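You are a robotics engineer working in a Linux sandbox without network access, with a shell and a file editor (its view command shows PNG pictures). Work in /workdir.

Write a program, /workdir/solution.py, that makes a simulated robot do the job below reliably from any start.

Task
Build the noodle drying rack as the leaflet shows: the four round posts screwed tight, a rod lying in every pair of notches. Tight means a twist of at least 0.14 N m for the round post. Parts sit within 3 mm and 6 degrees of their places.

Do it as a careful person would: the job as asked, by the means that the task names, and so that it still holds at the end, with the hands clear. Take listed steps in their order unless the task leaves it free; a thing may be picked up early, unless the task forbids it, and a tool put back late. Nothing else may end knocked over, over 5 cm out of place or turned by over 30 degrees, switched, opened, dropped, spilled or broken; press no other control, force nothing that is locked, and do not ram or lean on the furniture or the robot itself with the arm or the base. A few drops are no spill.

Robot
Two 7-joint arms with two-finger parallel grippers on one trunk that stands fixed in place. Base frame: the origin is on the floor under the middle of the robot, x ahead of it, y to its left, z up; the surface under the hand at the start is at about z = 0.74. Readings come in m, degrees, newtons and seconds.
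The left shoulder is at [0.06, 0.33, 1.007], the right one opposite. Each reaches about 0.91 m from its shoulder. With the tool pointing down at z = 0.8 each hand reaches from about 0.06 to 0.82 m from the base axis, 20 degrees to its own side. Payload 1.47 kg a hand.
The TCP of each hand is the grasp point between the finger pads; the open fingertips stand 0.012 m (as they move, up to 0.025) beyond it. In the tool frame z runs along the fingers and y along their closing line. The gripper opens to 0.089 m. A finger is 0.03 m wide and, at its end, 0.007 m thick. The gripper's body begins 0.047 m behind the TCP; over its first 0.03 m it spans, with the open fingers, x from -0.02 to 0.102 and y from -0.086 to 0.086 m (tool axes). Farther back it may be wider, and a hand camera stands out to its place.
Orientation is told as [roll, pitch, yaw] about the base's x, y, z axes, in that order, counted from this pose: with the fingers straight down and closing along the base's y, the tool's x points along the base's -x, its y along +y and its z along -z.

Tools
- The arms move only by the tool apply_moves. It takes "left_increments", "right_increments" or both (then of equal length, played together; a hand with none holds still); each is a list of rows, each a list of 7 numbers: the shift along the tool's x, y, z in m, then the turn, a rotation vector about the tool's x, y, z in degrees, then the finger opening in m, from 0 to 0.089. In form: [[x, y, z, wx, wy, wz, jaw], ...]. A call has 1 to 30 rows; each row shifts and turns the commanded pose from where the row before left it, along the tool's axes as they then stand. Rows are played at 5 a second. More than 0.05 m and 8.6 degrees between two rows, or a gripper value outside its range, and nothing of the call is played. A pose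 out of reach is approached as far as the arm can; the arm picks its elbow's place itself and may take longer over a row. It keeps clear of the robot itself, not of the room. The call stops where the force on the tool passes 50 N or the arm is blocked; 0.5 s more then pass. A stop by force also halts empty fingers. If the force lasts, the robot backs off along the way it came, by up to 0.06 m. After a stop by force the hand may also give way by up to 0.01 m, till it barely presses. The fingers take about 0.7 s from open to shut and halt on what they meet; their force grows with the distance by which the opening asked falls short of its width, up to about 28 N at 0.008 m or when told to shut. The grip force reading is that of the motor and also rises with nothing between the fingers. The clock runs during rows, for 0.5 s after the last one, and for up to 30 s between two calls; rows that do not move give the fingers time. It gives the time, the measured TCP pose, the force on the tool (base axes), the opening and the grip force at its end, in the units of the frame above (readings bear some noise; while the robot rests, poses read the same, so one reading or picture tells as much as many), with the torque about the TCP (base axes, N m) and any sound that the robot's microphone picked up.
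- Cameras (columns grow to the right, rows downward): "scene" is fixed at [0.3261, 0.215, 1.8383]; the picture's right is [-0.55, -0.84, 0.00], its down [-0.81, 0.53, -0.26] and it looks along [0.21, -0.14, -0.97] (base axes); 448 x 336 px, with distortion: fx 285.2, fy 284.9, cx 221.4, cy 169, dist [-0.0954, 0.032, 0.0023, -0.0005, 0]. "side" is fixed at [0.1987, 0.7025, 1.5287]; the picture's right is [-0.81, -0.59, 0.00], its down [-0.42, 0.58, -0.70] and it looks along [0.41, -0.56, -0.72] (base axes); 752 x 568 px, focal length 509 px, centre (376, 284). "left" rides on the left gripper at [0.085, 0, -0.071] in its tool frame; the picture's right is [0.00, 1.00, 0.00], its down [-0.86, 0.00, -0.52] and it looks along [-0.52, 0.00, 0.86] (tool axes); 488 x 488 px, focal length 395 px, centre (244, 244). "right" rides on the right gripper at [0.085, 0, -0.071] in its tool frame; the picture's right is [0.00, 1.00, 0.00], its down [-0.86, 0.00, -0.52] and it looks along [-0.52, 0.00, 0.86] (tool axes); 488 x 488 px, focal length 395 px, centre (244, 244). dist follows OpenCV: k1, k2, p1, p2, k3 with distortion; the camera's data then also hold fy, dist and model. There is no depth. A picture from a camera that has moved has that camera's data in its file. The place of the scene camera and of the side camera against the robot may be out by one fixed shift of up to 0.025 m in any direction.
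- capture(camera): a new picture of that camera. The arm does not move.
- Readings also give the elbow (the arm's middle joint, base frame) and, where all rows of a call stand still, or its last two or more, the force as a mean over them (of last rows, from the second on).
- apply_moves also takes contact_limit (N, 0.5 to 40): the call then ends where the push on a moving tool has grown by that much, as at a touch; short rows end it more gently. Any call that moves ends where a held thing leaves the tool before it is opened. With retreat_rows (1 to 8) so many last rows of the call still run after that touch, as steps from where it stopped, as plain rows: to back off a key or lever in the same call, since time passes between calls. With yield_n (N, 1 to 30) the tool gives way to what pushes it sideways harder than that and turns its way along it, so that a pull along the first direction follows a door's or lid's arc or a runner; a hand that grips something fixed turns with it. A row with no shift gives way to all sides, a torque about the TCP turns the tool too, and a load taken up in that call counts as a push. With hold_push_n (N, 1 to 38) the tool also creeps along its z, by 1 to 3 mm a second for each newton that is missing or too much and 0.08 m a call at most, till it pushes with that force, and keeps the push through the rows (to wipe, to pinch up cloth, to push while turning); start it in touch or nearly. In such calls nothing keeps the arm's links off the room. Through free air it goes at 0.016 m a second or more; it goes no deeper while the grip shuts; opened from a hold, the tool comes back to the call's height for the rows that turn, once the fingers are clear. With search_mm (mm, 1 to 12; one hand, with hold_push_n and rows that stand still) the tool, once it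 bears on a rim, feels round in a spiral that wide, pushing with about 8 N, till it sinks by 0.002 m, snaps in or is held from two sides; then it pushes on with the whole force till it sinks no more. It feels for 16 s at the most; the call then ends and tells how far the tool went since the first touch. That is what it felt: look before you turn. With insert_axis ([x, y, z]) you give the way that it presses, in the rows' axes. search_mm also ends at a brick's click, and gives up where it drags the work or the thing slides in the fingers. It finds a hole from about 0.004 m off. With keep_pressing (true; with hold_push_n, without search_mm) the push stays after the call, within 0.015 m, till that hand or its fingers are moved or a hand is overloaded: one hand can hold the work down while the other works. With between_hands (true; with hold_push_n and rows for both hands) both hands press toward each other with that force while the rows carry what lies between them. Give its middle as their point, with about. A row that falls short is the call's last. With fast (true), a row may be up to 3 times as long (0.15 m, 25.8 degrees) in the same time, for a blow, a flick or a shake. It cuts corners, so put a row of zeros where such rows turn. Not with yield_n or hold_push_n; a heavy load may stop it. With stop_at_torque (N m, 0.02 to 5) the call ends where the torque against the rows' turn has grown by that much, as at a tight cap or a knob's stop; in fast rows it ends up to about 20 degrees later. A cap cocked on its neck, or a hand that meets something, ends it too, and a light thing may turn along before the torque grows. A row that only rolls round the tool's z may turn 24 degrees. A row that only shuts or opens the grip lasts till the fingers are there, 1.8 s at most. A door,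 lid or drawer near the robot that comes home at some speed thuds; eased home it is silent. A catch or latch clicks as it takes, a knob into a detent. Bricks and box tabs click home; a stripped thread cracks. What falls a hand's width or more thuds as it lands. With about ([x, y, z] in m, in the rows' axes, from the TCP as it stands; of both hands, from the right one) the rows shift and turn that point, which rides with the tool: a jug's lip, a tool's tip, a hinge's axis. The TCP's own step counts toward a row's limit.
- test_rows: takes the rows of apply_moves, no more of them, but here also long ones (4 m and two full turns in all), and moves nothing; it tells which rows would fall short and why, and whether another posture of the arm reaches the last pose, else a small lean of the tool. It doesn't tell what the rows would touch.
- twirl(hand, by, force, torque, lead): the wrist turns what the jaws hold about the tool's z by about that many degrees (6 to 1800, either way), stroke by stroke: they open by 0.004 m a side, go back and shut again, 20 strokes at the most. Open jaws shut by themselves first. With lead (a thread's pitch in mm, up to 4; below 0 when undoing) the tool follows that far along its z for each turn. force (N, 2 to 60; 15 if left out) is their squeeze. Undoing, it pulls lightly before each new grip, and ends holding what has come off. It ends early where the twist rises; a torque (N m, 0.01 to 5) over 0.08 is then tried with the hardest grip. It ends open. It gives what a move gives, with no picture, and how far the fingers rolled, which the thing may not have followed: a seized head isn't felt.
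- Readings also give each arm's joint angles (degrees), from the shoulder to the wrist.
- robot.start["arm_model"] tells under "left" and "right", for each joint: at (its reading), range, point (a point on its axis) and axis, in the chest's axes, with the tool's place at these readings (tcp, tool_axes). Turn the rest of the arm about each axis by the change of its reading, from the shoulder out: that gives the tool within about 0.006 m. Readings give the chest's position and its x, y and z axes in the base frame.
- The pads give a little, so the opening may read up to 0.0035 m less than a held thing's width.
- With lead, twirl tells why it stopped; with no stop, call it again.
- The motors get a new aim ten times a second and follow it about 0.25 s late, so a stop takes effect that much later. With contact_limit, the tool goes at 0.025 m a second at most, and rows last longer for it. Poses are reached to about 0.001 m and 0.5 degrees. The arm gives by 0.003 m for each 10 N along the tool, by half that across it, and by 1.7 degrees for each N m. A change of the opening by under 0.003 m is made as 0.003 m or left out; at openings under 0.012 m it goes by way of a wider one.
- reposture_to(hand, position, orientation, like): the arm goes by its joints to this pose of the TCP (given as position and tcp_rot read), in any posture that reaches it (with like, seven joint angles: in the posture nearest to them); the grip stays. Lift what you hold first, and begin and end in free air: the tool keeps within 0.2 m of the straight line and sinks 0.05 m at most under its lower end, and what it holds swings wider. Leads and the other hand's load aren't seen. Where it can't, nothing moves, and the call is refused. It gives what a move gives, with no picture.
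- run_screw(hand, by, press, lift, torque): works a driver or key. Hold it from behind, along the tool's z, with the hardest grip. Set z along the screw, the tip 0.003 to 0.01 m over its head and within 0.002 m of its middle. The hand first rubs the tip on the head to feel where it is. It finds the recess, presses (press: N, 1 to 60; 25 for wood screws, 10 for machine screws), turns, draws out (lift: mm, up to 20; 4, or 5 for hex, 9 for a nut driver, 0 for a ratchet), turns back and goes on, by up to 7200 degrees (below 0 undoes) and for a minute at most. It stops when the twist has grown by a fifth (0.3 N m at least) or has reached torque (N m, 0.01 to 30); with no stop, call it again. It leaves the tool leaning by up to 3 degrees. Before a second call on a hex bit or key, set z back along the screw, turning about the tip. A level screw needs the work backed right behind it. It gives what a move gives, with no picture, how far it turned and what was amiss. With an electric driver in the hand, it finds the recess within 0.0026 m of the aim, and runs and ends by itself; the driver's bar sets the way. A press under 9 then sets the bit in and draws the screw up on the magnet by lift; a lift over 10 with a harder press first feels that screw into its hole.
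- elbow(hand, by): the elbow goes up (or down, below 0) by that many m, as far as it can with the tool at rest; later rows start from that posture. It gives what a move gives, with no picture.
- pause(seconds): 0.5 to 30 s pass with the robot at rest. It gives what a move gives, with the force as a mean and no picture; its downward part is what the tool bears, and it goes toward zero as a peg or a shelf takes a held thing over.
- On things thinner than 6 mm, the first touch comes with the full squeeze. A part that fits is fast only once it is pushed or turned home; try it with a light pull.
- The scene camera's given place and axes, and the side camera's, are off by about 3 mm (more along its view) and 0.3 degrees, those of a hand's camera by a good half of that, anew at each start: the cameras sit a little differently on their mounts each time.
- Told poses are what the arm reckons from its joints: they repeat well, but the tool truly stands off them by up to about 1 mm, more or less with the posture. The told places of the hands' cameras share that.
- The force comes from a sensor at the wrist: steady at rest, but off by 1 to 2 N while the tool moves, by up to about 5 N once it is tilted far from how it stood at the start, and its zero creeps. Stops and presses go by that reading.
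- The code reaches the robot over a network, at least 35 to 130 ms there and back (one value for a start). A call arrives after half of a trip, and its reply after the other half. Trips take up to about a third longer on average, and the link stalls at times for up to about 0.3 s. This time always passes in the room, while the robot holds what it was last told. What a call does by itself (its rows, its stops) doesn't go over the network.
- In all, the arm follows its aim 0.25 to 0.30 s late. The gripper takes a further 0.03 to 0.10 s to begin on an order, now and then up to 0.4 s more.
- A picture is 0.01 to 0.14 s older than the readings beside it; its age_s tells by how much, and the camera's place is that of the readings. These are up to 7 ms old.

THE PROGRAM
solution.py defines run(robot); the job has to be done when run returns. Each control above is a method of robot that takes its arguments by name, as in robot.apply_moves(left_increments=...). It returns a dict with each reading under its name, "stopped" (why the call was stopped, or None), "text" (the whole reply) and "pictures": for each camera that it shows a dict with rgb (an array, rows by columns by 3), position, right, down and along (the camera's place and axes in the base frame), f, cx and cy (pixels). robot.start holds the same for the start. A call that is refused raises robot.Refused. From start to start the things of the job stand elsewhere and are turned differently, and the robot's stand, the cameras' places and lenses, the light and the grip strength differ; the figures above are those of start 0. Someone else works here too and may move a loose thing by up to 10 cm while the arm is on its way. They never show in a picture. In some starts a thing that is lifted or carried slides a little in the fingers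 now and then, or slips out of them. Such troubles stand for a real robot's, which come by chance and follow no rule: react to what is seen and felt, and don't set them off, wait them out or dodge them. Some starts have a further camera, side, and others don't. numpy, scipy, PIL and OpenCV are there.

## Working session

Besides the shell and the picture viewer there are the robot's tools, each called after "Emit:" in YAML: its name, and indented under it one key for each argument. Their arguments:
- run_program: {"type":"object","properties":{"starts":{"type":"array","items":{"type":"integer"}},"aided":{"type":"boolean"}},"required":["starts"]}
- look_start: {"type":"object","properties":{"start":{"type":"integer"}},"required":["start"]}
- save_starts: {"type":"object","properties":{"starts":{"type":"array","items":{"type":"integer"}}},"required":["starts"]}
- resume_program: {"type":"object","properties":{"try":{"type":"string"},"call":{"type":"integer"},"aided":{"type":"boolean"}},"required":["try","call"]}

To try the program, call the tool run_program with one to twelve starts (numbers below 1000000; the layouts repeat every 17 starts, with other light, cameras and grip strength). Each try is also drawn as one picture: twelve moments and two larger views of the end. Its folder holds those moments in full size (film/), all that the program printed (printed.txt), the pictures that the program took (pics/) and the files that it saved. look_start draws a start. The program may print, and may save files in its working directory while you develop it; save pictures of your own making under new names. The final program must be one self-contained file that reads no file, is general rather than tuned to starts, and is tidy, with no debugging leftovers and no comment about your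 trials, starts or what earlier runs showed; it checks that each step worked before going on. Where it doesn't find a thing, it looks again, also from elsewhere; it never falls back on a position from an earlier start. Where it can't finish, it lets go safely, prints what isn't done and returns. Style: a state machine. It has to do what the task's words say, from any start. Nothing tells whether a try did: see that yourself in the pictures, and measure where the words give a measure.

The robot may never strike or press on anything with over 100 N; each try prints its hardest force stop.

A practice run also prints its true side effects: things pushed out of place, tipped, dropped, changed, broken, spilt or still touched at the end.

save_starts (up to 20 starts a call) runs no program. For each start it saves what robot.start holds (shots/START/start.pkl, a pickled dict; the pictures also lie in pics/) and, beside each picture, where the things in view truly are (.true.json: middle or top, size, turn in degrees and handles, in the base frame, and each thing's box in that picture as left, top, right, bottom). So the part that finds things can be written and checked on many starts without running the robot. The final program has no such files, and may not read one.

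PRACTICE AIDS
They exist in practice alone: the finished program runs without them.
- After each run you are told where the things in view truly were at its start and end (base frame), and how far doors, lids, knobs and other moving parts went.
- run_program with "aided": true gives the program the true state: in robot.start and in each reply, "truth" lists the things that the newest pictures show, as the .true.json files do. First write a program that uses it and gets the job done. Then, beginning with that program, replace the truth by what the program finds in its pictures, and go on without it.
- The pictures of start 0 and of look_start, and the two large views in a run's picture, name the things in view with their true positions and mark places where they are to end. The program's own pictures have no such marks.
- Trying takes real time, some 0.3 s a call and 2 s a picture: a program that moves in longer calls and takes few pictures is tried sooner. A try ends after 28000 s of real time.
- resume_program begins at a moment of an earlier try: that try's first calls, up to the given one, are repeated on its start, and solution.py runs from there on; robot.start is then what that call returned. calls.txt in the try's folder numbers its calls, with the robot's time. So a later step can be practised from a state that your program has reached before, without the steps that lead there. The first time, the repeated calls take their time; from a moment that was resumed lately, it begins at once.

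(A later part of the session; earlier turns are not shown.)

```bash
cd /workdir; cat src/a_head.py src/b_parts.py src/c_vision.py
```

```text
"""Builds the noodle drying rack with two arms and their hand cameras.

The job is a state machine (see Builder).  Parts are found and measured by fitting
edge models to the pictures; each one is picked, carried, set in place by feel and
then checked by eye.  Lengths are in metres, angles in degrees, poses are 4 x 4 matrices.
"""
import contextlib
import enum
import functools
import itertools
from collections import namedtuple

import cv2
import numpy as np
from scipy.spatial.transform import Rotation


# ---------------------------------------------------------------- geometry

X, Y, Z = np.eye(3)
FINGERS_DOWN = np.diag([-1.0, 1.0, -1.0])


def turn(axis, degrees=1.0):
    """Rotation matrix about `axis`, by its length times `degrees`."""
    return cv2.Rodrigues(np.radians(np.asarray(axis, float) * degrees))[0]


def pose(position=(0, 0, 0), rotation=None):
    result = np.eye(4)
    result[:3, 3] = position
    if rotation is not None:
        result[:3, :3] = rotation
    return result


def inverse(a):
    return pose(-a[:3, :3].T @ a[:3, 3], a[:3, :3].T)


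def shifted(a, by):
    result = a.copy()
    result[..., :3, 3] += by
    return result


def turned(a, centre, axis, degrees):
    """Pose `a` turned about a line through `centre`."""
    return pose(centre, turn(axis, degrees)) @ shifted(a, -np.asarray(centre))


def carried(a, points):
    """Points given in frame `a`, expressed in that frame's parent."""
    return np.asarray(points, float) @ a[:3, :3].T + a[:3, 3]


def rotation_vector(rotation):
    return Rotation.from_matrix(rotation).as_rotvec(degrees=True)


def length(v):
    return np.linalg.norm(v, axis=-1)


def unit(v):
    return v / np.maximum(length(v), 1e-12)[..., None]


def wrapped(angle, period=360.0):
    return (angle + period / 2) % period - period / 2


def heading(v):
    return np.degrees(np.arctan2(v[..., 1], v[..., 0]))


def toward(angle):
    return np.array([np.cos(np.radians(angle)), np.sin(np.radians(angle)), 0.0])


def angle_between(a, b):
    return np.degrees(np.arccos(np.clip(unit(a) @ unit(b), -1.0, 1.0)))


def nearest(poses, to):
    """The index of the pose whose axes are most like those of `to`."""
    return np.argmax(np.sum(np.asarray(poses)[:, :3, :3] * to[:3, :3], (1, 2)))


def hand_rotation(yaw, lean=(0.0, 0.0)):
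    """Tool axes for fingers turned by `yaw` and leaning by the horizontal vector `lean`."""
    return turn([lean[1], -lean[0], 0.0]) @ turn(Z, yaw) @ FINGERS_DOWN


def yaw_of(tool):
    """The yaw that `hand_rotation` takes, for one tool pose or a stack of them."""
    across, fingers = tool[..., :3, 0], tool[..., :3, 2]
    return heading(-across - (fingers - Z) * across[..., 2:] / (1.0001 - fingers[..., 2:]))


def lean_of(tool):
    """The lean that `hand_rotation` takes, for one tool pose or a stack of them."""
    return unit(tool[..., :2, 2]) * angle_between(tool[..., :3, 2], -Z)[..., None]


# ---------------------------------------------------------------- the parts

TABLE, TRAY, BASE_TOP = 0.740, 0.748, 0.766
BASE_HALF = np.array([0.150, 0.110])
HOLES = [(x, y) for x in (-0.125, 0.125) for y in (-0.085, 0.085)]
NOTCHES = (-0.051, -0.017, 0.017, 0.051)
POST, RAIL_BODY, ROD_RADIUS = 0.095, 0.016, 0.006
TENON, STUD, PIN = 0.014, 0.028, 0.024
POST_HALF = 0.01087     # as a post with its eased edges shows in a picture


class Shape:
    """A body made of convex solids, with points along its edges and a chain of balls for clearance."""

    def __init__(self, name):
        self.name = name
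        self.solids, self.flanks = [], []
        self.edges, self.balls = np.zeros((0, 4, 3)), np.zeros((0, 4))

    def edge(self, a, b, face, other_face, spacing=0.004):
        count = max(1, round(length(b - a) / spacing))
        samples = [[a + (b - a) * (k + 0.5) / count, unit(b - a), face, other_face] for k in range(count)]
        self.edges = np.concatenate([self.edges, samples])

    def prism(self, profile, half_width, middle=0.0, glued=False):
        """A convex (x, z) polygon drawn out along y; if glued, its first side lies on another solid."""
        corners = np.array([[x, middle, z] for x, z in profile])
        normals = unit(np.cross(np.roll(corners, -1, 0) - corners, Y))
        normals *= np.sign(np.sum(normals * (corners - corners.mean(0)), 1))[:, None]
        for k, (a, b) in enumerate(zip(corners, np.roll(corners, -1, 0))):
            self.edge(a - half_width * Y, a + half_width * Y, normals[k], normals[k - 1])
            for side in (-1, 1) if k or not glued else ():
                self.edge(a + side * half_width * Y, b + side * half_width * Y, normals[k], side * Y)
        offsets = np.append(np.sum(normals * corners, 1), [half_width + middle, half_width - middle])
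        self.solids.append((np.vstack([normals, Y, -Y]), offsets))
        return self

    def box(self, x, y, z):
        profile = [(x[0], z[0]), (x[1], z[0]), (x[1], z[1]), (x[0], z[1])]
        return self.prism(profile, abs(y[1] - y[0]) / 2, (y[0] + y[1]) / 2)

    def ring(self, centre, axis, radius, sides, slopes=(90.0, 90.0)):
        """A round edge between two faces whose normals rise toward `axis` by these angles."""
        across = turn(axis, 180.0 / sides) @ np.roll(axis, 1)
        for k in range(sides):
            out = turn(axis, 360.0 * (k + 0.5) / sides) @ across
            along = np.cross(axis, out) * radius * np.tan(np.pi / sides)
            middle = np.asarray(centre) + radius * out
            faces = [toward(slope)[0] * out + toward(slope)[1] * axis for slope in slopes]
            self.edge(middle - along, middle + along, *faces, spacing=0.003)
        return self

    def lathe(self, *profile):
        """A convex solid turned about z, from (radius, height) points in rising order."""
        profile = np.array(profile)
        slopes = [-90.0, *(heading(np.diff(profile, axis=0)) - 90.0), 90.0]
        normals, offsets = [-Z, Z], [-profile[0, 1], profile[-1, 1]]
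        for (radius, height), below, above in zip(profile, slopes, slopes[1:]):
            self.ring(height * Z, Z, radius, 16 if radius > 0.005 else 6, (below, above))
        for low, high, slope in zip(profile, profile[1:], slopes[1:]):
            out, up, _ = toward(slope)
            normals += [out * toward(angle) + up * Z for angle in range(0, 360, 30)]
            offsets += [0.965 * low[0] * out + low[1] * up] * 12
            count = max(1, round(length(high - low) / 0.004))
            self.flanks += [(*(low + (high - low) * (k + 0.5) / count), out, up) for k in range(count)]
        self.solids.append((np.array(normals), np.array(offsets)))
        return self

    def chain(self, radius, low, high, x=0.0, y=0.0):
        heights = np.linspace(low, high, 1 + int(np.ceil((high - low) / 0.008)))
        self.balls = np.vstack([self.balls, [[x, y, z, radius] for z in heights]])
        return self

    def outline(self, eye):
        """Points and directions of the edges that face an eye at `eye`."""
        sight = unit(eye - self.edges[:, 0])
        facing = np.einsum("nk,nfk->nf", sight, self.edges[:, 2:]).max(1) > 0.03
        points, directions = [self.edges[facing, 0]], [self.edges[facing, 1]]
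        radius, height, out, up = np.reshape(self.flanks, (-1, 4, 1)).transpose(1, 0, 2)
        cosine = (radius * out + (height - eye[2]) * up) / (out * length(eye[:2]) + 1e-9)
        grazed = np.abs(cosine[:, 0]) < 1.0
        for side in (-1, 1):
            ahead = toward(heading(eye))
            rim = cosine * ahead + side * np.sqrt(np.maximum(1 - cosine ** 2, 0.0)) * np.cross(Z, ahead)
            points.append((radius * rim + height * Z)[grazed])
            directions.append((out * Z - up * rim)[grazed])
        return np.concatenate(points), np.concatenate(directions)

    def hides(self, eye, points, margin):
        """Which points lie behind the body, grown by `margin`, as seen from `eye`."""
        hidden = np.zeros(len(points), bool)
        for normals, offsets in self.solids:
            rate = (points - eye) @ normals.T
            crossing = (offsets + margin - normals @ eye) / np.where(rate == 0, 1e-12, rate)
            enters = np.where(rate < 0, crossing, 0.0).max(1)
            leaves = np.where(rate >= 0, crossing, 1.0).min(1)
            hidden |= enters < np.minimum(leaves, 1.0)
        return hidden


def base_shape():
    """Origin in the middle of the top face, x along the long side."""
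    shape = Shape("base").box((-BASE_HALF[0], BASE_HALF[0]), (-BASE_HALF[1], BASE_HALF[1]), (TABLE - BASE_TOP, 0.0))
    for x, y in HOLES:
        shape.ring((x, y, 0.0), Z, 0.00735, 4)
    for x, y in itertools.product((-0.1, 0.0, 0.1), (-0.06, 0.0, 0.06)):
        shape.chain(0.013, -0.013, -0.013, x, y)
    return shape


def square_post_shape():
    """Origin in the middle of the shoulder, z toward the stud."""
    shape = Shape("square post").box((-POST_HALF, POST_HALF), (-POST_HALF, POST_HALF), (0.0, POST))
    shape.box((-0.007, 0.007), (-0.007, 0.007), (-TENON, 0.0)).lathe((0.003, POST), (0.003, POST + STUD - 0.001))
    return shape.chain(0.007, -0.007, 0.0).chain(0.012, 0.011, POST - 0.011).chain(0.003, POST, POST + STUD - 0.003)


def round_post_shape():
    """Origin in the middle of the threaded end, z toward the pin."""
    shape = Shape("round post").lathe((POST_HALF, 0.001), (POST_HALF, POST - 0.001))
    shape.lathe((0.003, POST), (0.003, POST + PIN - 0.001))
    return shape.chain(0.011, 0.010, POST - 0.010).chain(0.003, POST, POST + PIN - 0.003)


def rail_shape():
    """Origin in the middle of the underside, x toward the teeth, z along the rail."""
    shape = Shape("rail").box((0.0, RAIL_BODY), (-0.011, 0.011), (-0.102, 0.102))
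    tooth = [(0.016, 0.007), (0.016, 0.012), (0.025, 0.012), (0.025, 0.009), (0.023, 0.007)]
    for notch, side in itertools.product(NOTCHES, (-1, 1)):
        shape.prism([(x, notch + side * z) for x, z in tooth], 0.011, glued=True)
    for z in (-0.085, 0.085):
        shape.ring((RAIL_BODY, 0, z), X, 0.0041, 10).ring((0, 0, z), -X, 0.0041, 10)
    for y in (-0.003, 0.003):
        shape.chain(0.008, -0.094, 0.094, 0.008, y).chain(0.008, -0.056, 0.056, 0.017, y)
    return shape


def rod_shape():
    """Origin in the middle, z along the rod."""
    head = [(ROD_RADIUS, 0.1418), (0.0085, 0.144), (0.0085, 0.1515), (0.005, 0.155)]
    shape = Shape("rod").lathe((ROD_RADIUS, -0.1418), (ROD_RADIUS, 0.1418)).chain(ROD_RADIUS, -0.140, 0.140)
    shape.lathe(*head).lathe(*[(radius, -height) for radius, height in reversed(head)])
    return shape.chain(0.0085, -0.148, -0.148).chain(0.0085, 0.148, 0.148)


BASE, SQUARE_POST, ROUND_POST, RAIL, ROD = (
    base_shape(), square_post_shape(), round_post_shape(), rail_shape(), rod_shape())


class Part:
    """A thing of some shape and where it is believed to be."""

    def __init__(self, shape, where):
        self.shape, self.pose = shape, where

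    @property
    def middle(self):
        return carried(self.pose, self.shape.balls[:, :3].mean(0))

    def balls(self):
        return np.column_stack([carried(self.pose, self.shape.balls[:, :3]), self.shape.balls[:, 3]])


def finger_tip(opening):
    """How far the fingertips stand beyond the tool point."""
    return np.interp(opening, (0.03, 0.05, 0.07, 0.089), (0.025, 0.023, 0.019, 0.012))


@functools.lru_cache(maxsize=64)
def hand_boxes(opening):
    """The hand as boxes (x, y and z ranges) in the tool frame: fingers first, then links, palm, camera, wrist."""
    inner, tip = opening / 2, finger_tip(opening)
    knuckle = np.interp(opening, (0.0, 0.089), (0.054, 0.086))
    finger = [((-0.015, 0.015), (inner, inner + 0.007), (tip - 0.010, tip)),
              ((-0.015, 0.015), (inner, inner + 0.012), (tip - 0.040, tip - 0.010)),
              ((-0.015, 0.015), (inner + 0.002, inner + 0.020), (-0.047, tip - 0.040)),
              ((-0.010, 0.010), (inner + 0.012, (inner + 0.020 + knuckle) / 2), (-0.060, tip - 0.050)),
              ((-0.008, 0.008), (inner + 0.012, knuckle), (-0.080, tip - 0.060))]
    boxes = [(x, sorted(side * np.array(y)), z) for x, y, z in finger for side in (-1, 1)]
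    return np.array(boxes + [((-0.028, 0.028), (-0.053, 0.053), (-0.080, -0.046)),
                             ((-0.056, 0.040), (-0.053, 0.053), (-0.180, -0.077)),
                             ((0.040, 0.104), (-0.018, 0.018), (-0.120, -0.056)),
                             ((-0.065, 0.065), (-0.065, 0.065), (-0.300, -0.180))])


@functools.lru_cache(maxsize=64)
def hand_corners(opening):
    return np.array([corner for box in hand_boxes(opening) for corner in itertools.product(*box)])


def hand_gap(boxes, tool, balls):
    """The smallest gap between some of the hand's boxes and any of the balls."""
    balls = balls[length(balls[:, :3] - carried(tool, (0, 0, -0.1))) < 0.25]
    local = carried(inverse(tool), balls[:, :3])[:, None]
    gaps = length(np.maximum(np.maximum(boxes[..., 0] - local, local - boxes[..., 1]), 0.0)) - balls[:, 3:]
    return gaps.min(initial=1.0)


def fingers(tool, opening):
    """The fingers as a part, for what they hide from the camera."""
    shape = Shape("fingers")
    for box in hand_boxes(opening)[:10]:
        shape.solids.append((np.vstack([np.eye(3), -np.eye(3)]), np.concatenate([box[:, 1], -box[:, 0]])))
    return Part(shape, tool)


# ---------------------------------------------------------------- measuring in pictures

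FAINT_EDGE = 0.03       # change of brightness per pixel, as a share of the brightness
GLARE = 245
TABLE_TONE = np.array([1.255, 1.0, 0.715])
Fit = namedtuple("Fit", "motion score seen mount")


def edge_field(image):
    """Colour gradients as a doubled-angle vector field, so that an edge's sign does not matter."""
    gx, gy = (cv2.Sobel(image, cv2.CV_32F, *order, scale=0.125) for order in ((1, 0), (0, 1)))
    return np.dstack([(gx * gx - gy * gy).mean(2), (2 * gx * gy).mean(2)])


def material(colour):
    """Which colours are those of plain wood, and which those of the red-brown rails."""
    red, green, blue = np.moveaxis(colour + 1.0, -1, 0)
    warmth, redness = (red - blue) / (red + blue), (red - green) / (red + green)
    warm = (warmth > 0.12) & (redness > 0.24 * warmth)
    return warm & (redness <= 0.56 * warmth), warm & (redness > 0.56 * warmth)


def white_balance(pictures):
    """Gains that give the table top, the commonest warm colour, its usual tone."""
    colours = np.concatenate([picture["rgb"][:280:4, ::4].reshape(-1, 3) for picture in pictures]) + 1.0
    colours = colours[colours.max(1) < GLARE]
    ratios = colours / colours[:, 1:2]
    warmth = ratios[:, 0] / ratios[:, 2]
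    return TABLE_TONE / np.median(ratios[warmth > np.median(warmth) * 0.9], 0)


def true_colour(rgb, balance):
    """The balanced picture; where its red has burnt out, that is restored as for wood."""
    colour = (rgb * balance).astype(np.float32)
    red, green, blue = np.moveaxis(colour, -1, 0)
    as_wood = green * np.minimum((green / (blue + 1.0)) ** 0.55, 1.3)
    colour[..., 0] = np.where(rgb[..., 0] > GLARE, np.maximum(red, as_wood), red)
    return colour


def saturated(squared_contrast, faint=FAINT_EDGE):
    squared_contrast = np.maximum(squared_contrast, 0.0)
    return squared_contrast / (squared_contrast + faint ** 2)


def sampled(image, pixels):
    pixels = pixels.astype(np.float32)
    return cv2.remap(image, pixels[..., 0], pixels[..., 1], cv2.INTER_LINEAR, borderMode=cv2.BORDER_REPLICATE)


class View:
    """A hand camera's picture, with its place and with what the hand itself hides."""

    def __init__(self, picture, in_hand, camera, mount, balance):
        axes = np.column_stack([picture["right"], picture["down"], picture["along"]])
        self.pose = pose(picture["position"], Rotation.from_matrix(axes).as_matrix()) @ mount
        self.focal, self.centre = picture["f"], np.array([picture["cx"], picture["cy"]]) - 0.5
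        self.colour = true_colour(picture["rgb"], balance)
        self.in_hand, self.camera = in_hand, camera
        doubled = cv2.resize(self.colour, None, fx=2, fy=2, interpolation=cv2.INTER_CUBIC)
        self.field = 4 * edge_field(cv2.GaussianBlur(doubled, (0, 0), 1.3))
        self.light = cv2.GaussianBlur(self.colour.mean(2), (0, 0), 3) + 20

    def project(self, points):
        local = carried(inverse(self.pose), points)
        return self.centre + self.focal * local[..., :2] / np.maximum(local[..., 2:], 1e-3)

    def covers(self, pixels, border=4):
        return np.all((pixels > border) & (pixels < np.array(self.light.shape[::-1]) - 1 - border), -1)

    def unhidden(self, points, parts, margin):
        free = np.ones(len(points), bool)
        for part in parts:
            frame = inverse(part.pose)
            free[free] = ~part.shape.hides(carried(frame, self.pose[:3, 3]), carried(frame, points[free]), margin)
        return free

    def silhouette(self, parts):
        """A mask of the pixels that show `parts`, with their rims."""
        mask = np.zeros(self.light.shape, np.uint8)
        for part in parts:
            balls = part.balls()
            depths = carried(inverse(self.pose), balls[:, :3])[:, 2]
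            for pixel, radius, depth in zip(self.project(balls[:, :3]), balls[:, 3], depths):
                if depth > 0.05:
                    cv2.circle(mask, np.rint(pixel).astype(int).tolist(), int(self.focal * (radius + 0.002) / depth + 1.5), 1, -1)
        return mask

    def outline(self, parts, others):
        """Visible edge points of `parts` in the room, and the edges' normals in the picture."""
        points, directions = [], []
        for part in parts:
            local, along = part.shape.outline(carried(inverse(part.pose), self.pose[:3, 3]))
            points.append(carried(part.pose, local))
            directions.append(along @ part.pose[:3, :3].T)
        points, directions = np.concatenate(points), np.concatenate(directions)
        run = self.project(points + 1e-3 * directions) - self.project(points)
        keep = self.covers(self.project(points)) & (length(run) > 0.15)
        keep[keep] = self.unhidden(points[keep], parts, -0.0003)
        keep[keep] = self.unhidden(points[keep], self.in_hand, 0.002)
        keep[keep] = self.unhidden(points[keep], others, 0.0002)
        return points[keep], unit(run[keep]) @ np.array([[0.0, 1.0], [-1.0, 0.0]])

    def contrast(self, pixels, normals, offsets):
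        """Squared contrast of edges along `normals`, at `offsets` pixels from `pixels`."""
        field = sampled(self.field, 2 * (pixels[:, None] + offsets[:, None] * normals[:, None]) + 0.5)
        nx, ny = normals.T[..., None]
        return (field[..., 0] * (nx * nx - ny * ny) + field[..., 1] * 2 * nx * ny) / sampled(self.light, pixels[:, None]) ** 2


def small_motion(values, frame):
    """A shift (m) and a turn (degrees) along the axes of `frame` and about its origin."""
    axes, origin = frame[:3, :3], frame[:3, 3]
    spin = turn(axes @ values[3:6])
    return pose(origin - spin @ origin + axes @ values[:3], spin)


def edge_peaks(contrast, offsets):
    """Strength and exact offset of the local maxima along each row of `contrast`."""
    level = np.sqrt(np.maximum(contrast, 0.0))
    before, after = np.roll(level, 1, 1), np.roll(level, -1, 1)
    is_peak = (level > before) & (level >= after)
    is_peak[:, [0, -1]] = False
    shift = 0.5 * (after - before) / np.maximum(2 * level - before - after, 1e-9)
    return saturated(contrast) * is_peak, offsets + np.clip(shift, -0.5, 0.5) * (offsets[1] - offsets[0])


def best_guess(strength, offsets, slopes):
    """Of many trial motions, in units of the spread, the one that lays the outline on most edges."""
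    random = np.random.default_rng(0)
    best = np.zeros(slopes.shape[1])
    rows = np.arange(len(slopes))[::1 + len(slopes) // 300]
    for scale, blur in ((1.0, 1.6), (0.35, 1.0)):
        width = blur / (offsets[1] - offsets[0])
        reach = np.arange(-int(3 * width), int(3 * width) + 1)
        near = np.max([np.roll(strength[rows], k, 1) * np.exp(-0.5 * (k / width) ** 2) for k in reach], 0)
        trials = best + scale * np.vstack([0 * best, random.normal(size=(3000, len(best)))])
        columns = np.rint((trials @ slopes[rows].T - offsets[0]) / (offsets[1] - offsets[0])).astype(int)
        merit = near[np.arange(len(rows)), np.clip(columns, 0, len(offsets) - 1)].mean(1)
        best = trials[np.argmax(merit - 0.004 * np.sum(trials ** 2, 1))]
    return best


def fit(parts, views, others, frame, spread, within=np.inf, mount_spread=None):
    """The rigid motion of `parts` that best lays their outlines on the edges in `views`.

    `spread` gives the expected shifts and turns along the axes of `frame`; only edges `within` that distance
    of its origin count.  With `mount_spread` the camera's place on the hand is fitted as well.
    """
    spread = np.concatenate([spread, np.zeros(6) if mount_spread is None else mount_spread])
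    free = np.flatnonzero(spread)
    state = np.zeros(len(free))

    def motions(values):
        full = np.zeros(12)
        full[free] = values * spread[free]
        return small_motion(full[:6], frame), small_motion(full[6:], np.eye(4))

    def pixels_at(values, view, points):
        motion, mount = motions(values)
        return view.project(carried(view.pose @ inverse(view.pose @ mount) @ motion, points))

    score, seen = 0.0, 0
    for searching in (True, False, False):
        motion = motions(state)[0]
        moved = [Part(part.shape, motion @ part.pose) for part in parts]
        samples = []
        for view in views:
            points, normals = view.outline(moved, others)
            points = carried(inverse(motion), points)
            close = length(points - frame[:3, 3]) < within
            if close.sum() >= 8:
                points, normals = points[close], normals[close]
                pixels = pixels_at(state, view, points)
                slopes = [np.sum((pixels_at(state + 0.01 * step, view, points) - pixels) * normals, 1) / 0.01
                          for step in np.eye(len(free))]
                samples.append((view, pixels, normals, np.column_stack(slopes)))
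        if not samples:
            return Fit(np.eye(4), 0.0, 0, np.eye(4))
        slopes = np.concatenate([sample[3] for sample in samples])
        span = np.clip(np.ceil(2.5 * length(slopes).max()), 6, 60) if searching else 6
        offsets = np.arange(-span, span + 0.1, 0.5)
        strength, place = edge_peaks(np.concatenate([view.contrast(pixels, normals, offsets)
                                                     for view, pixels, normals, _ in samples]), offsets)
        change = best_guess(strength, offsets, slopes) if searching else np.zeros(len(free))
        rows = np.arange(len(slopes))
        for tolerance in (2.0, 1.5, 1.2, 1.0, 0.8, 0.8):
            support = strength * np.exp(-0.5 * ((place - (slopes @ change)[:, None]) / tolerance) ** 2)
            choice = support.argmax(1)
            weight = support[rows, choice]
            weighted = slopes.T * weight / 1.5 ** 2
            change = np.linalg.solve(weighted @ slopes + np.eye(len(free)), weighted @ place[rows, choice] - state)
        state, score, seen = state + change, weight.mean(), len(rows)
    motion, mount = motions(state)
    return Fit(motion, score, seen, mount)
```

```bash
cd /workdir; cat src/c2_search.py src/d_arm.py
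```

```text
# ---------------------------------------------------------------- searching the table

CELL = 0.002
FEATURES = ("upright", "wood", "red wood")
LYING = np.array([[0.0, 0.0, 1.0], [0.0, -1.0, 0.0], [1.0, 0.0, 0.0]])     # z along the table, x up

# How a part can rest: its axes, the height of its origin over what carries it, and the headings to try.
Rest = namedtuple("Rest", "rotation height headings")
STANDING = {SQUARE_POST: Rest(np.eye(3), TENON, range(0, 90, 10)), ROUND_POST: Rest(np.eye(3), 0.0, [0])}
RESTS = {BASE: [Rest(np.eye(3), BASE_TOP - TABLE, np.arange(0, 180, 1.5))],
         SQUARE_POST: [STANDING[SQUARE_POST], Rest(LYING, 0.011, range(0, 360, 4))],
         ROUND_POST: [STANDING[ROUND_POST], Rest(LYING, 0.011, range(0, 360, 4))],
         RAIL: [Rest(LYING, 0.0, range(0, 180, 3)), Rest(LYING @ turn(Z, 90), 0.011, range(0, 360, 3)),
                Rest(LYING @ turn(Z, 180), 0.025, range(0, 180, 3))],
         ROD: [Rest(LYING, 0.012, np.arange(0, 180, 1.5))]}


def leaning_rests(shape):
    """The ways in which a part can lie with one end propped up on something."""
    span = np.ptp(shape.balls[:, 2])
    lifts = np.arange(0.018, 0.47 * span, 0.018)
    for rest, lift in itertools.product(RESTS[shape], [*lifts, *-lifts] if shape in STANDING else lifts):
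        if rest is not STANDING.get(shape):
            rotation = turn(Y, np.degrees(np.arcsin(lift / span))) @ rest.rotation
            yield Rest(rotation, -np.min(shape.edges[:, 0] @ rotation[2]), np.arange(0, 360, rest.headings[1]))


def spread_out(items, count):
    return items[np.linspace(0, len(items) - 1, count).astype(int)]


def mean_at(maps, offsets):
    """For every cell, the mean of the maps' values at their offsets from that cell."""
    total = np.zeros_like(maps[0])
    rows, columns = total.shape
    for values, (i, j) in zip(maps, np.rint(offsets[:, :2] / CELL).astype(int)):
        source = values[max(i, 0):rows + min(i, 0), max(j, 0):columns + min(j, 0)]
        total[max(-i, 0):rows - max(i, 0), max(-j, 0):columns - max(j, 0)] += source
    return total / len(maps)


class Survey:
    """Several views laid onto level planes, to look for resting parts where none of the `known` ones is."""

    grid = np.dstack(np.meshgrid(np.arange(0.24, 0.96, CELL), np.arange(-0.76, 0.76, CELL), indexing="ij"))

    def __init__(self, views, known=()):
        self.views = views
        self.unexplained = [1 - view.silhouette(known) for view in views]
        self.levels, self.maps = {}, {}

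    def layers(self, height):
        """For each view: the cells it spans, its colours there and where they count."""
        points = np.dstack([self.grid, np.full(self.grid.shape[:2], height)])
        for view, unexplained in zip(self.views, self.unexplained):
            coarse = points[::4, ::4]
            valid = view.covers(view.project(coarse), 6)
            valid[valid] = view.unhidden(coarse[valid], view.in_hand, 0.003)
            if valid.sum() > 20:
                cells = tuple(slice(4 * index.min(), 4 * index.max() + 1) for index in np.nonzero(valid))
                pixels = view.project(points[cells])
                valid = np.kron(valid, np.ones((4, 4), np.uint8))[cells]
                valid = cv2.erode(valid, np.ones((3, 3))) * view.covers(pixels) * sampled(unexplained, pixels)
                yield view, cells, sampled(cv2.GaussianBlur(view.colour, (0, 0), 0.8), pixels), valid

    def colours(self, height):
        total, count = np.zeros((*self.grid.shape[:2], 3)), np.zeros(self.grid.shape[:2])
        for _, cells, colour, valid in self.layers(height):
            total[cells] += colour * valid[..., None]
            count[cells] += valid
        return total / np.maximum(count, 1)[..., None]

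    def evidence(self, level, kind):
        """How well the views agree at a height (cm) on one of the FEATURES or on a level edge's heading."""
        if level not in self.levels:
            total, count = np.zeros((*self.grid.shape[:2], 5), np.float32), np.zeros(self.grid.shape[:2], np.float32)
            for view, cells, colour, valid in self.layers(level / 100):
                field = edge_field(colour) / (cv2.GaussianBlur(colour.mean(2), (0, 0), 2)[..., None] + 20) ** 2
                field = unit(field) * saturated(length(field), 1.5 * FAINT_EDGE)[..., None]
                away = 2 * np.radians(heading(self.grid[cells] - view.pose[:2, 3]))
                upright = field[..., 0] * np.cos(away) - field[..., 1] * np.sin(away)
                total[cells] += np.dstack([upright, *material(colour), field]) * valid[..., None]
                count[cells] += valid
            self.levels[level] = total / (count[..., None] + 0.3)
        if (level, kind) not in self.maps:
            weights = np.eye(5)[FEATURES.index(kind)] if kind in FEATURES else np.array([0, 0, 0, *toward(-2 * kind)[:2]])
            agreement = np.maximum(self.levels[level] @ weights.astype(np.float32), 0.0)
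            self.maps[level, kind] = cv2.GaussianBlur(agreement, (0, 0), 0.7)
        return self.maps[level, kind]

    def support(self, points, kinds, height):
        """For a part's origin over every cell, the mean evidence at its `points`."""
        maps = [self.evidence(round(100 * (height + point[2])), kind) for point, kind in zip(points, kinds)]
        return mean_at(maps, points)

    def candidates(self, shape, rest, floor, count):
        """The likeliest poses of `shape` resting in this way on something at height `floor`."""
        above = rest.rotation.T @ (3.0 * Z + 0.001 * X)
        points, directions = shape.outline(above)
        keep = ~shape.hides(above, points, -0.0003) & (np.abs(directions @ rest.rotation[2]) < 0.5)
        points, directions = points[keep] @ rest.rotation.T, directions[keep] @ rest.rotation.T
        groups = [np.flatnonzero((np.abs(directions[:, 0]) > 0.7) == lengthwise) for lengthwise in (True, False)]
        chosen = np.concatenate([spread_out(group, size) for group, size in zip(groups, (40, 24))])
        corners = np.array(list(itertools.product((-0.011, 0.011), (-0.011, 0.011), np.arange(0.01, POST, 0.02))))
        inside = spread_out(shape.balls[shape.balls[:, 3] > 0.005, :3], 9) @ rest.rotation.T
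        height = floor + rest.height
        best, best_heading = np.zeros((2, *self.grid.shape[:2]), np.float32)
        for angle in rest.headings:
            headings = 15 * (np.rint((heading(directions[chosen]) + angle) / 15).astype(int) % 12)
            total = self.support(points[chosen] @ turn(Z, angle).T, headings, height)
            if rest is STANDING[SQUARE_POST]:
                total = 0.35 * total + self.support(corners @ turn(Z, angle).T, itertools.repeat("upright"), height)
            total *= self.support(inside @ turn(Z, angle).T, itertools.repeat(FEATURES[1 + (shape is RAIL)]), height)
            best_heading[total > best] = angle
            best = np.maximum(best, total)
        peaks = np.argwhere((best == cv2.dilate(best, np.ones((9, 9)))) & (best > 0.08))
        peaks = peaks[np.argsort(-best[tuple(peaks.T)])[:count]]
        return [Part(shape, pose([*self.grid[i, j], height], turn(Z, best_heading[i, j]) @ rest.rotation))
                for i, j in peaks]


def from_one_camera(part, views):
    """The views of the camera that sees more of the part; the two arms never quite agree."""
    groups = [[view for view in views if view.camera == camera] for camera in ("left", "right")]
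    return max(groups, key=lambda group: sum(view.covers(view.project(part.balls()[:, :3])).mean() for view in group))


def has_its_colour(part, score, views, others):
    """Whether the part's place shows the part's colour; the better its outline matched, the less of that is asked."""
    right = []
    for view in views:
        balls = part.balls()[part.shape.balls[:, 3] > 0.005]
        points = balls[:, :3] + balls[:, 3:] * unit(view.pose[:3, 3] - balls[:, :3])
        points = points[view.covers(view.project(points))]
        points = points[view.unhidden(points, view.in_hand + others, 0.002)]
        if len(points):
            right.extend(material(sampled(view.colour, view.project(points)[None])[0])[part.shape is RAIL])
    return np.mean(right or [0]) > np.interp(score, (0.5, 0.65), (0.6, 0.25))


def lowest(part):
    return np.min(part.balls() @ (0, 0, 1, -1))


def overlap(a, b):
    """How deep two parts reach into each other (below zero: the gap between them)."""
    first, second = a.balls(), b.balls()
    return (first[:, 3:] + second[:, 3] - length(first[:, None, :3] - second[:, :3])).max()


# ---------------------------------------------------------------- the arms

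SHOULDERS = {"left": np.array([0.06, 0.33, 1.007]), "right": np.array([0.06, -0.33, 1.007])}
CAMERA = np.array([0.085, 0.0, -0.071])
JAW_OPEN = 0.089
MAX_ROWS = 30
TOUCH = 4.0             # newtons
MAX_STRETCH = 0.638
MAX_WRIST_TURN = 125.0
WRIST, FOREARM_RADIUS = 0.247, 0.08        # the wrist lies this far behind the tool point


class Halted(Exception):
    """A move that should have gone through free air did not get there."""


class OutOfReach(Halted):
    """The arm's joints did not let it get there."""


class Arm:
    """One arm with its camera: moves along straight lines and keeps its latest readings."""

    def __init__(self, robot, name):
        self.robot, self.name = robot, name
        self.reading = robot.start
        self.jaw = min(self.read("width"), JAW_OPEN)
        self.side = 1 if name == "left" else -1
        self.shoulder = SHOULDERS[name]
        self.mount, self.balance = np.eye(4), np.ones(3)
        self.load = None        # the part in the fingers, with its pose in the tool frame
        self.aim = self.pose    # the commanded pose, from which the rows count

    def read(self, key):
        return self.reading[f"{self.name}_{key}"]

    @property
    def pose(self):
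        attitude = Rotation.from_euler("xyz", self.read("tcp_rot"), degrees=True).as_matrix()
        return pose(self.read("position"), attitude @ FINGERS_DOWN)

    def twist(self, centre):
        """The torque on the tool about the vertical through `centre`, as the sensor reads it."""
        return self.read("ft_torque")[2] + np.cross(self.pose[:3, 3] - centre, self.read("ft_force"))[2]

    def bearing(self, point):
        return heading(np.asarray(point) - self.shoulder)

    @staticmethod
    def wrist(tool):
        return tool[..., :3, 3] - WRIST * tool[..., :3, 2]

    def stretch(self, tool):
        """Distance from the shoulder to the wrist's joint when the tool stands at `tool`."""
        reach = self.wrist(tool) - self.shoulder
        ahead = np.sum(reach * tool[..., :3, 2], -1)
        return np.hypot(ahead, length(reach - ahead[..., None] * tool[..., :3, 2]) - 0.076)

    def wrist_turn(self, tool):
        """Roughly how far the last joint is from the middle of its range."""
        return wrapped(yaw_of(tool) - self.bearing(self.wrist(tool)) - 180.0)

    def forearm_gap(self, tool, balls):
        """The smallest gap between the forearm, with the elbow on the low side, and any of the balls."""
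        wrist = self.wrist(tool)
        back = self.shoulder + 0.6 * (MAX_STRETCH - self.stretch(tool)) * Z - wrist
        share = np.clip((balls[:, :3] - wrist) @ back / (back @ back), 0.0, 1.0)
        return np.min(length(wrist + share[:, None] * back - balls[:, :3]) - balls[:, 3], initial=1.0) - FOREARM_RADIUS

    def relaxed_joints(self):
        """Roughly the joint angles that give the present pose with the elbow straight up."""
        joints = np.array(self.read("joint angles"))
        joints[::2] = self.side * np.array([-self.bearing(self.wrist(self.pose)), 0.0, 0.0, self.wrist_turn(self.pose)])
        return joints

    @property
    def winding(self):
        """How far the shoulder's joints have drifted from the relaxed posture."""
        return np.abs(self.relaxed_joints() - self.read("joint angles"))[:3].max()

    def unwind(self):
        with contextlib.suppress(self.robot.Refused):
            self.reading = self.robot.reposture_to(hand=self.name, position=self.read("position"),
                                                   orientation=self.read("tcp_rot"), like=self.relaxed_joints().tolist())
            self.aim = self.pose

    def effort(self, tool):
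        """How awkward a tool pose is; infinite where the arm cannot take it."""
        stretch, wrist, lean = self.stretch(tool), np.abs(self.wrist_turn(tool)), length(lean_of(tool))
        cost = (np.maximum(stretch - 0.59, 0.0) / 0.03) ** 2 + (wrist / 90.0) ** 2 + (lean / 22.0) ** 2 + lean / 40.0
        return np.where((stretch < MAX_STRETCH) & (wrist < MAX_WRIST_TURN) & (lean < 62.0), cost, np.inf)

    def within_reach(self, tool):
        """The pose, drawn toward the shoulder as far as it takes to reach it."""
        for _ in range(60):
            if self.stretch(tool) < MAX_STRETCH:
                break
            tool = shifted(tool, -0.004 * toward(self.bearing(tool[:3, 3])))
        return tool

    def overhead(self, camera):
        """The tool pose that puts the camera at this point, looking nearly straight down."""
        outward = self.bearing(camera) / 2
        rotation = hand_rotation(180.0 + outward, 28.0 * toward(outward))
        return self.within_reach(pose(camera - rotation @ CAMERA, rotation))

    def path(self, goals, step, sweep):
        """Poses from here through `goals`; the hand turns the way its last joint allows."""
        poses, start = [], self.aim
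        wound = self.side * self.read("joint angles")[6]
        wound += wrapped(self.wrist_turn(start) - wound)
        for goal in goals:
            yaw, lean, shift = yaw_of(start), lean_of(start), goal[:3, 3] - start[:3, 3]
            spin, swing = wrapped(yaw_of(goal) - yaw), lean_of(goal) - lean
            if abs(spin) > 10.0 or length(shift) > 0.1:
                spin += 360.0 * round((self.wrist_turn(goal) - wound - spin) / 360.0)
            count = int(np.ceil(max(length(shift) / step, (abs(spin) + length(swing)) / sweep, 1.0)))
            poses += [pose(start[:3, 3] + share * shift, hand_rotation(yaw + share * spin, lean + share * swing))
                      for share in np.arange(1, count + 1) / count]
            start, wound = goal, wound + spin + wrapped(self.wrist_turn(goal) - wound - spin)
        return poses

    def rows(self, poses):
        """Increments through `poses`, rounded as the robot rounds them, and the pose that they lead to."""
        rows, aim = [], self.aim
        for goal in poses:
            change = inverse(aim) @ goal
            shift, spin = np.round(change[:3, 3], 4), np.round(rotation_vector(change[:3, :3]), 1)
            rows.append([*shift.tolist(), *spin.tolist(), round(float(self.jaw), 4)])
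            aim = aim @ pose(shift, turn(spin))
        return rows, aim

    def can_follow(self, goals):
        rows, _ = self.rows(self.path(goals, 0.5, 60.0))
        reply = self.robot.test_rows(**{f"{self.name}_increments": rows[:MAX_ROWS]})
        return f"{self.name} hand would fall short" not in reply

    def play(self, poses, **options):
        """Goes through `poses`, a row each; returns why it was stopped, or None."""
        for batch in np.array_split(poses, int(np.ceil(len(poses) / MAX_ROWS))):
            rows, aim = self.rows(batch)
            self.reading = self.robot.apply_moves(**{f"{self.name}_increments": rows}, **options)
            error = inverse(aim) @ self.pose
            on_course = length(error[:3, 3]) < 0.003
            cut_short = self.reading["stopped"] or f"{self.name} hand out of reach" in self.reading["text"]
            if cut_short or "hold_push_n" in options or not (on_course or options):
                trust = 1.0
            else:       # the readings scatter about the commanded pose, so they only slowly correct it
                trust = on_course * min(0.25 + 2.0 * length((aim - self.aim)[:3, 3]), 0.8)
            self.aim = aim @ pose(trust * error[:3, 3], turn(rotation_vector(error[:3, :3]), trust))
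            if self.reading["stopped"]:
                return self.reading["stopped"]
            if cut_short and (self.distance_to(poses[-1]) > 0.004 or length(rotation_vector(error[:3, :3])) > 3.0):
                raise OutOfReach("the arm fell short")
        return None

    def distance_to(self, tool):
        return length((tool - self.pose)[:3, 3])

    def follow(self, poses):
        """Goes through `poses` in free air."""
        stopped = self.play(poses)
        if not stopped and 0.004 < self.distance_to(poses[-1]) < 0.03:
            stopped = self.play(self.path(poses[-1:], 0.015, 5.0))
        if stopped or self.distance_to(poses[-1]) > 0.008:
            raise Halted(stopped or "the arm lags behind")

    def move(self, *goals, step=0.02):
        self.follow(self.path(goals, step, 7.5))

    def rise(self, by):
        with contextlib.suppress(OutOfReach):
            self.follow([self.within_reach(tool) for tool in self.path([shifted(self.aim, by * Z)], 0.012, 7.5)])

    def feel_through(self, *goals, force=TOUCH, step=0.004):
        """Goes slowly through `goals` or up to the first touch; tells whether it was stopped."""
        return bool(self.play(self.path(goals, step, 2.0), contact_limit=force))

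    def set_jaw(self, opening):
        self.jaw = opening
        self.play([self.aim])

    def snapshot(self):
        """A picture, and the things at the hand that stand in its way."""
        in_hand = [fingers(self.pose, self.read("width"))]
        if self.load:
            in_hand.append(Part(self.load.shape, self.pose @ self.load.pose))
        return self.robot.capture(camera=self.name)["pictures"][self.name], in_hand

    def view(self, snapshot=None):
        return View(*(snapshot or self.snapshot()), self.name, self.mount, self.balance)
```

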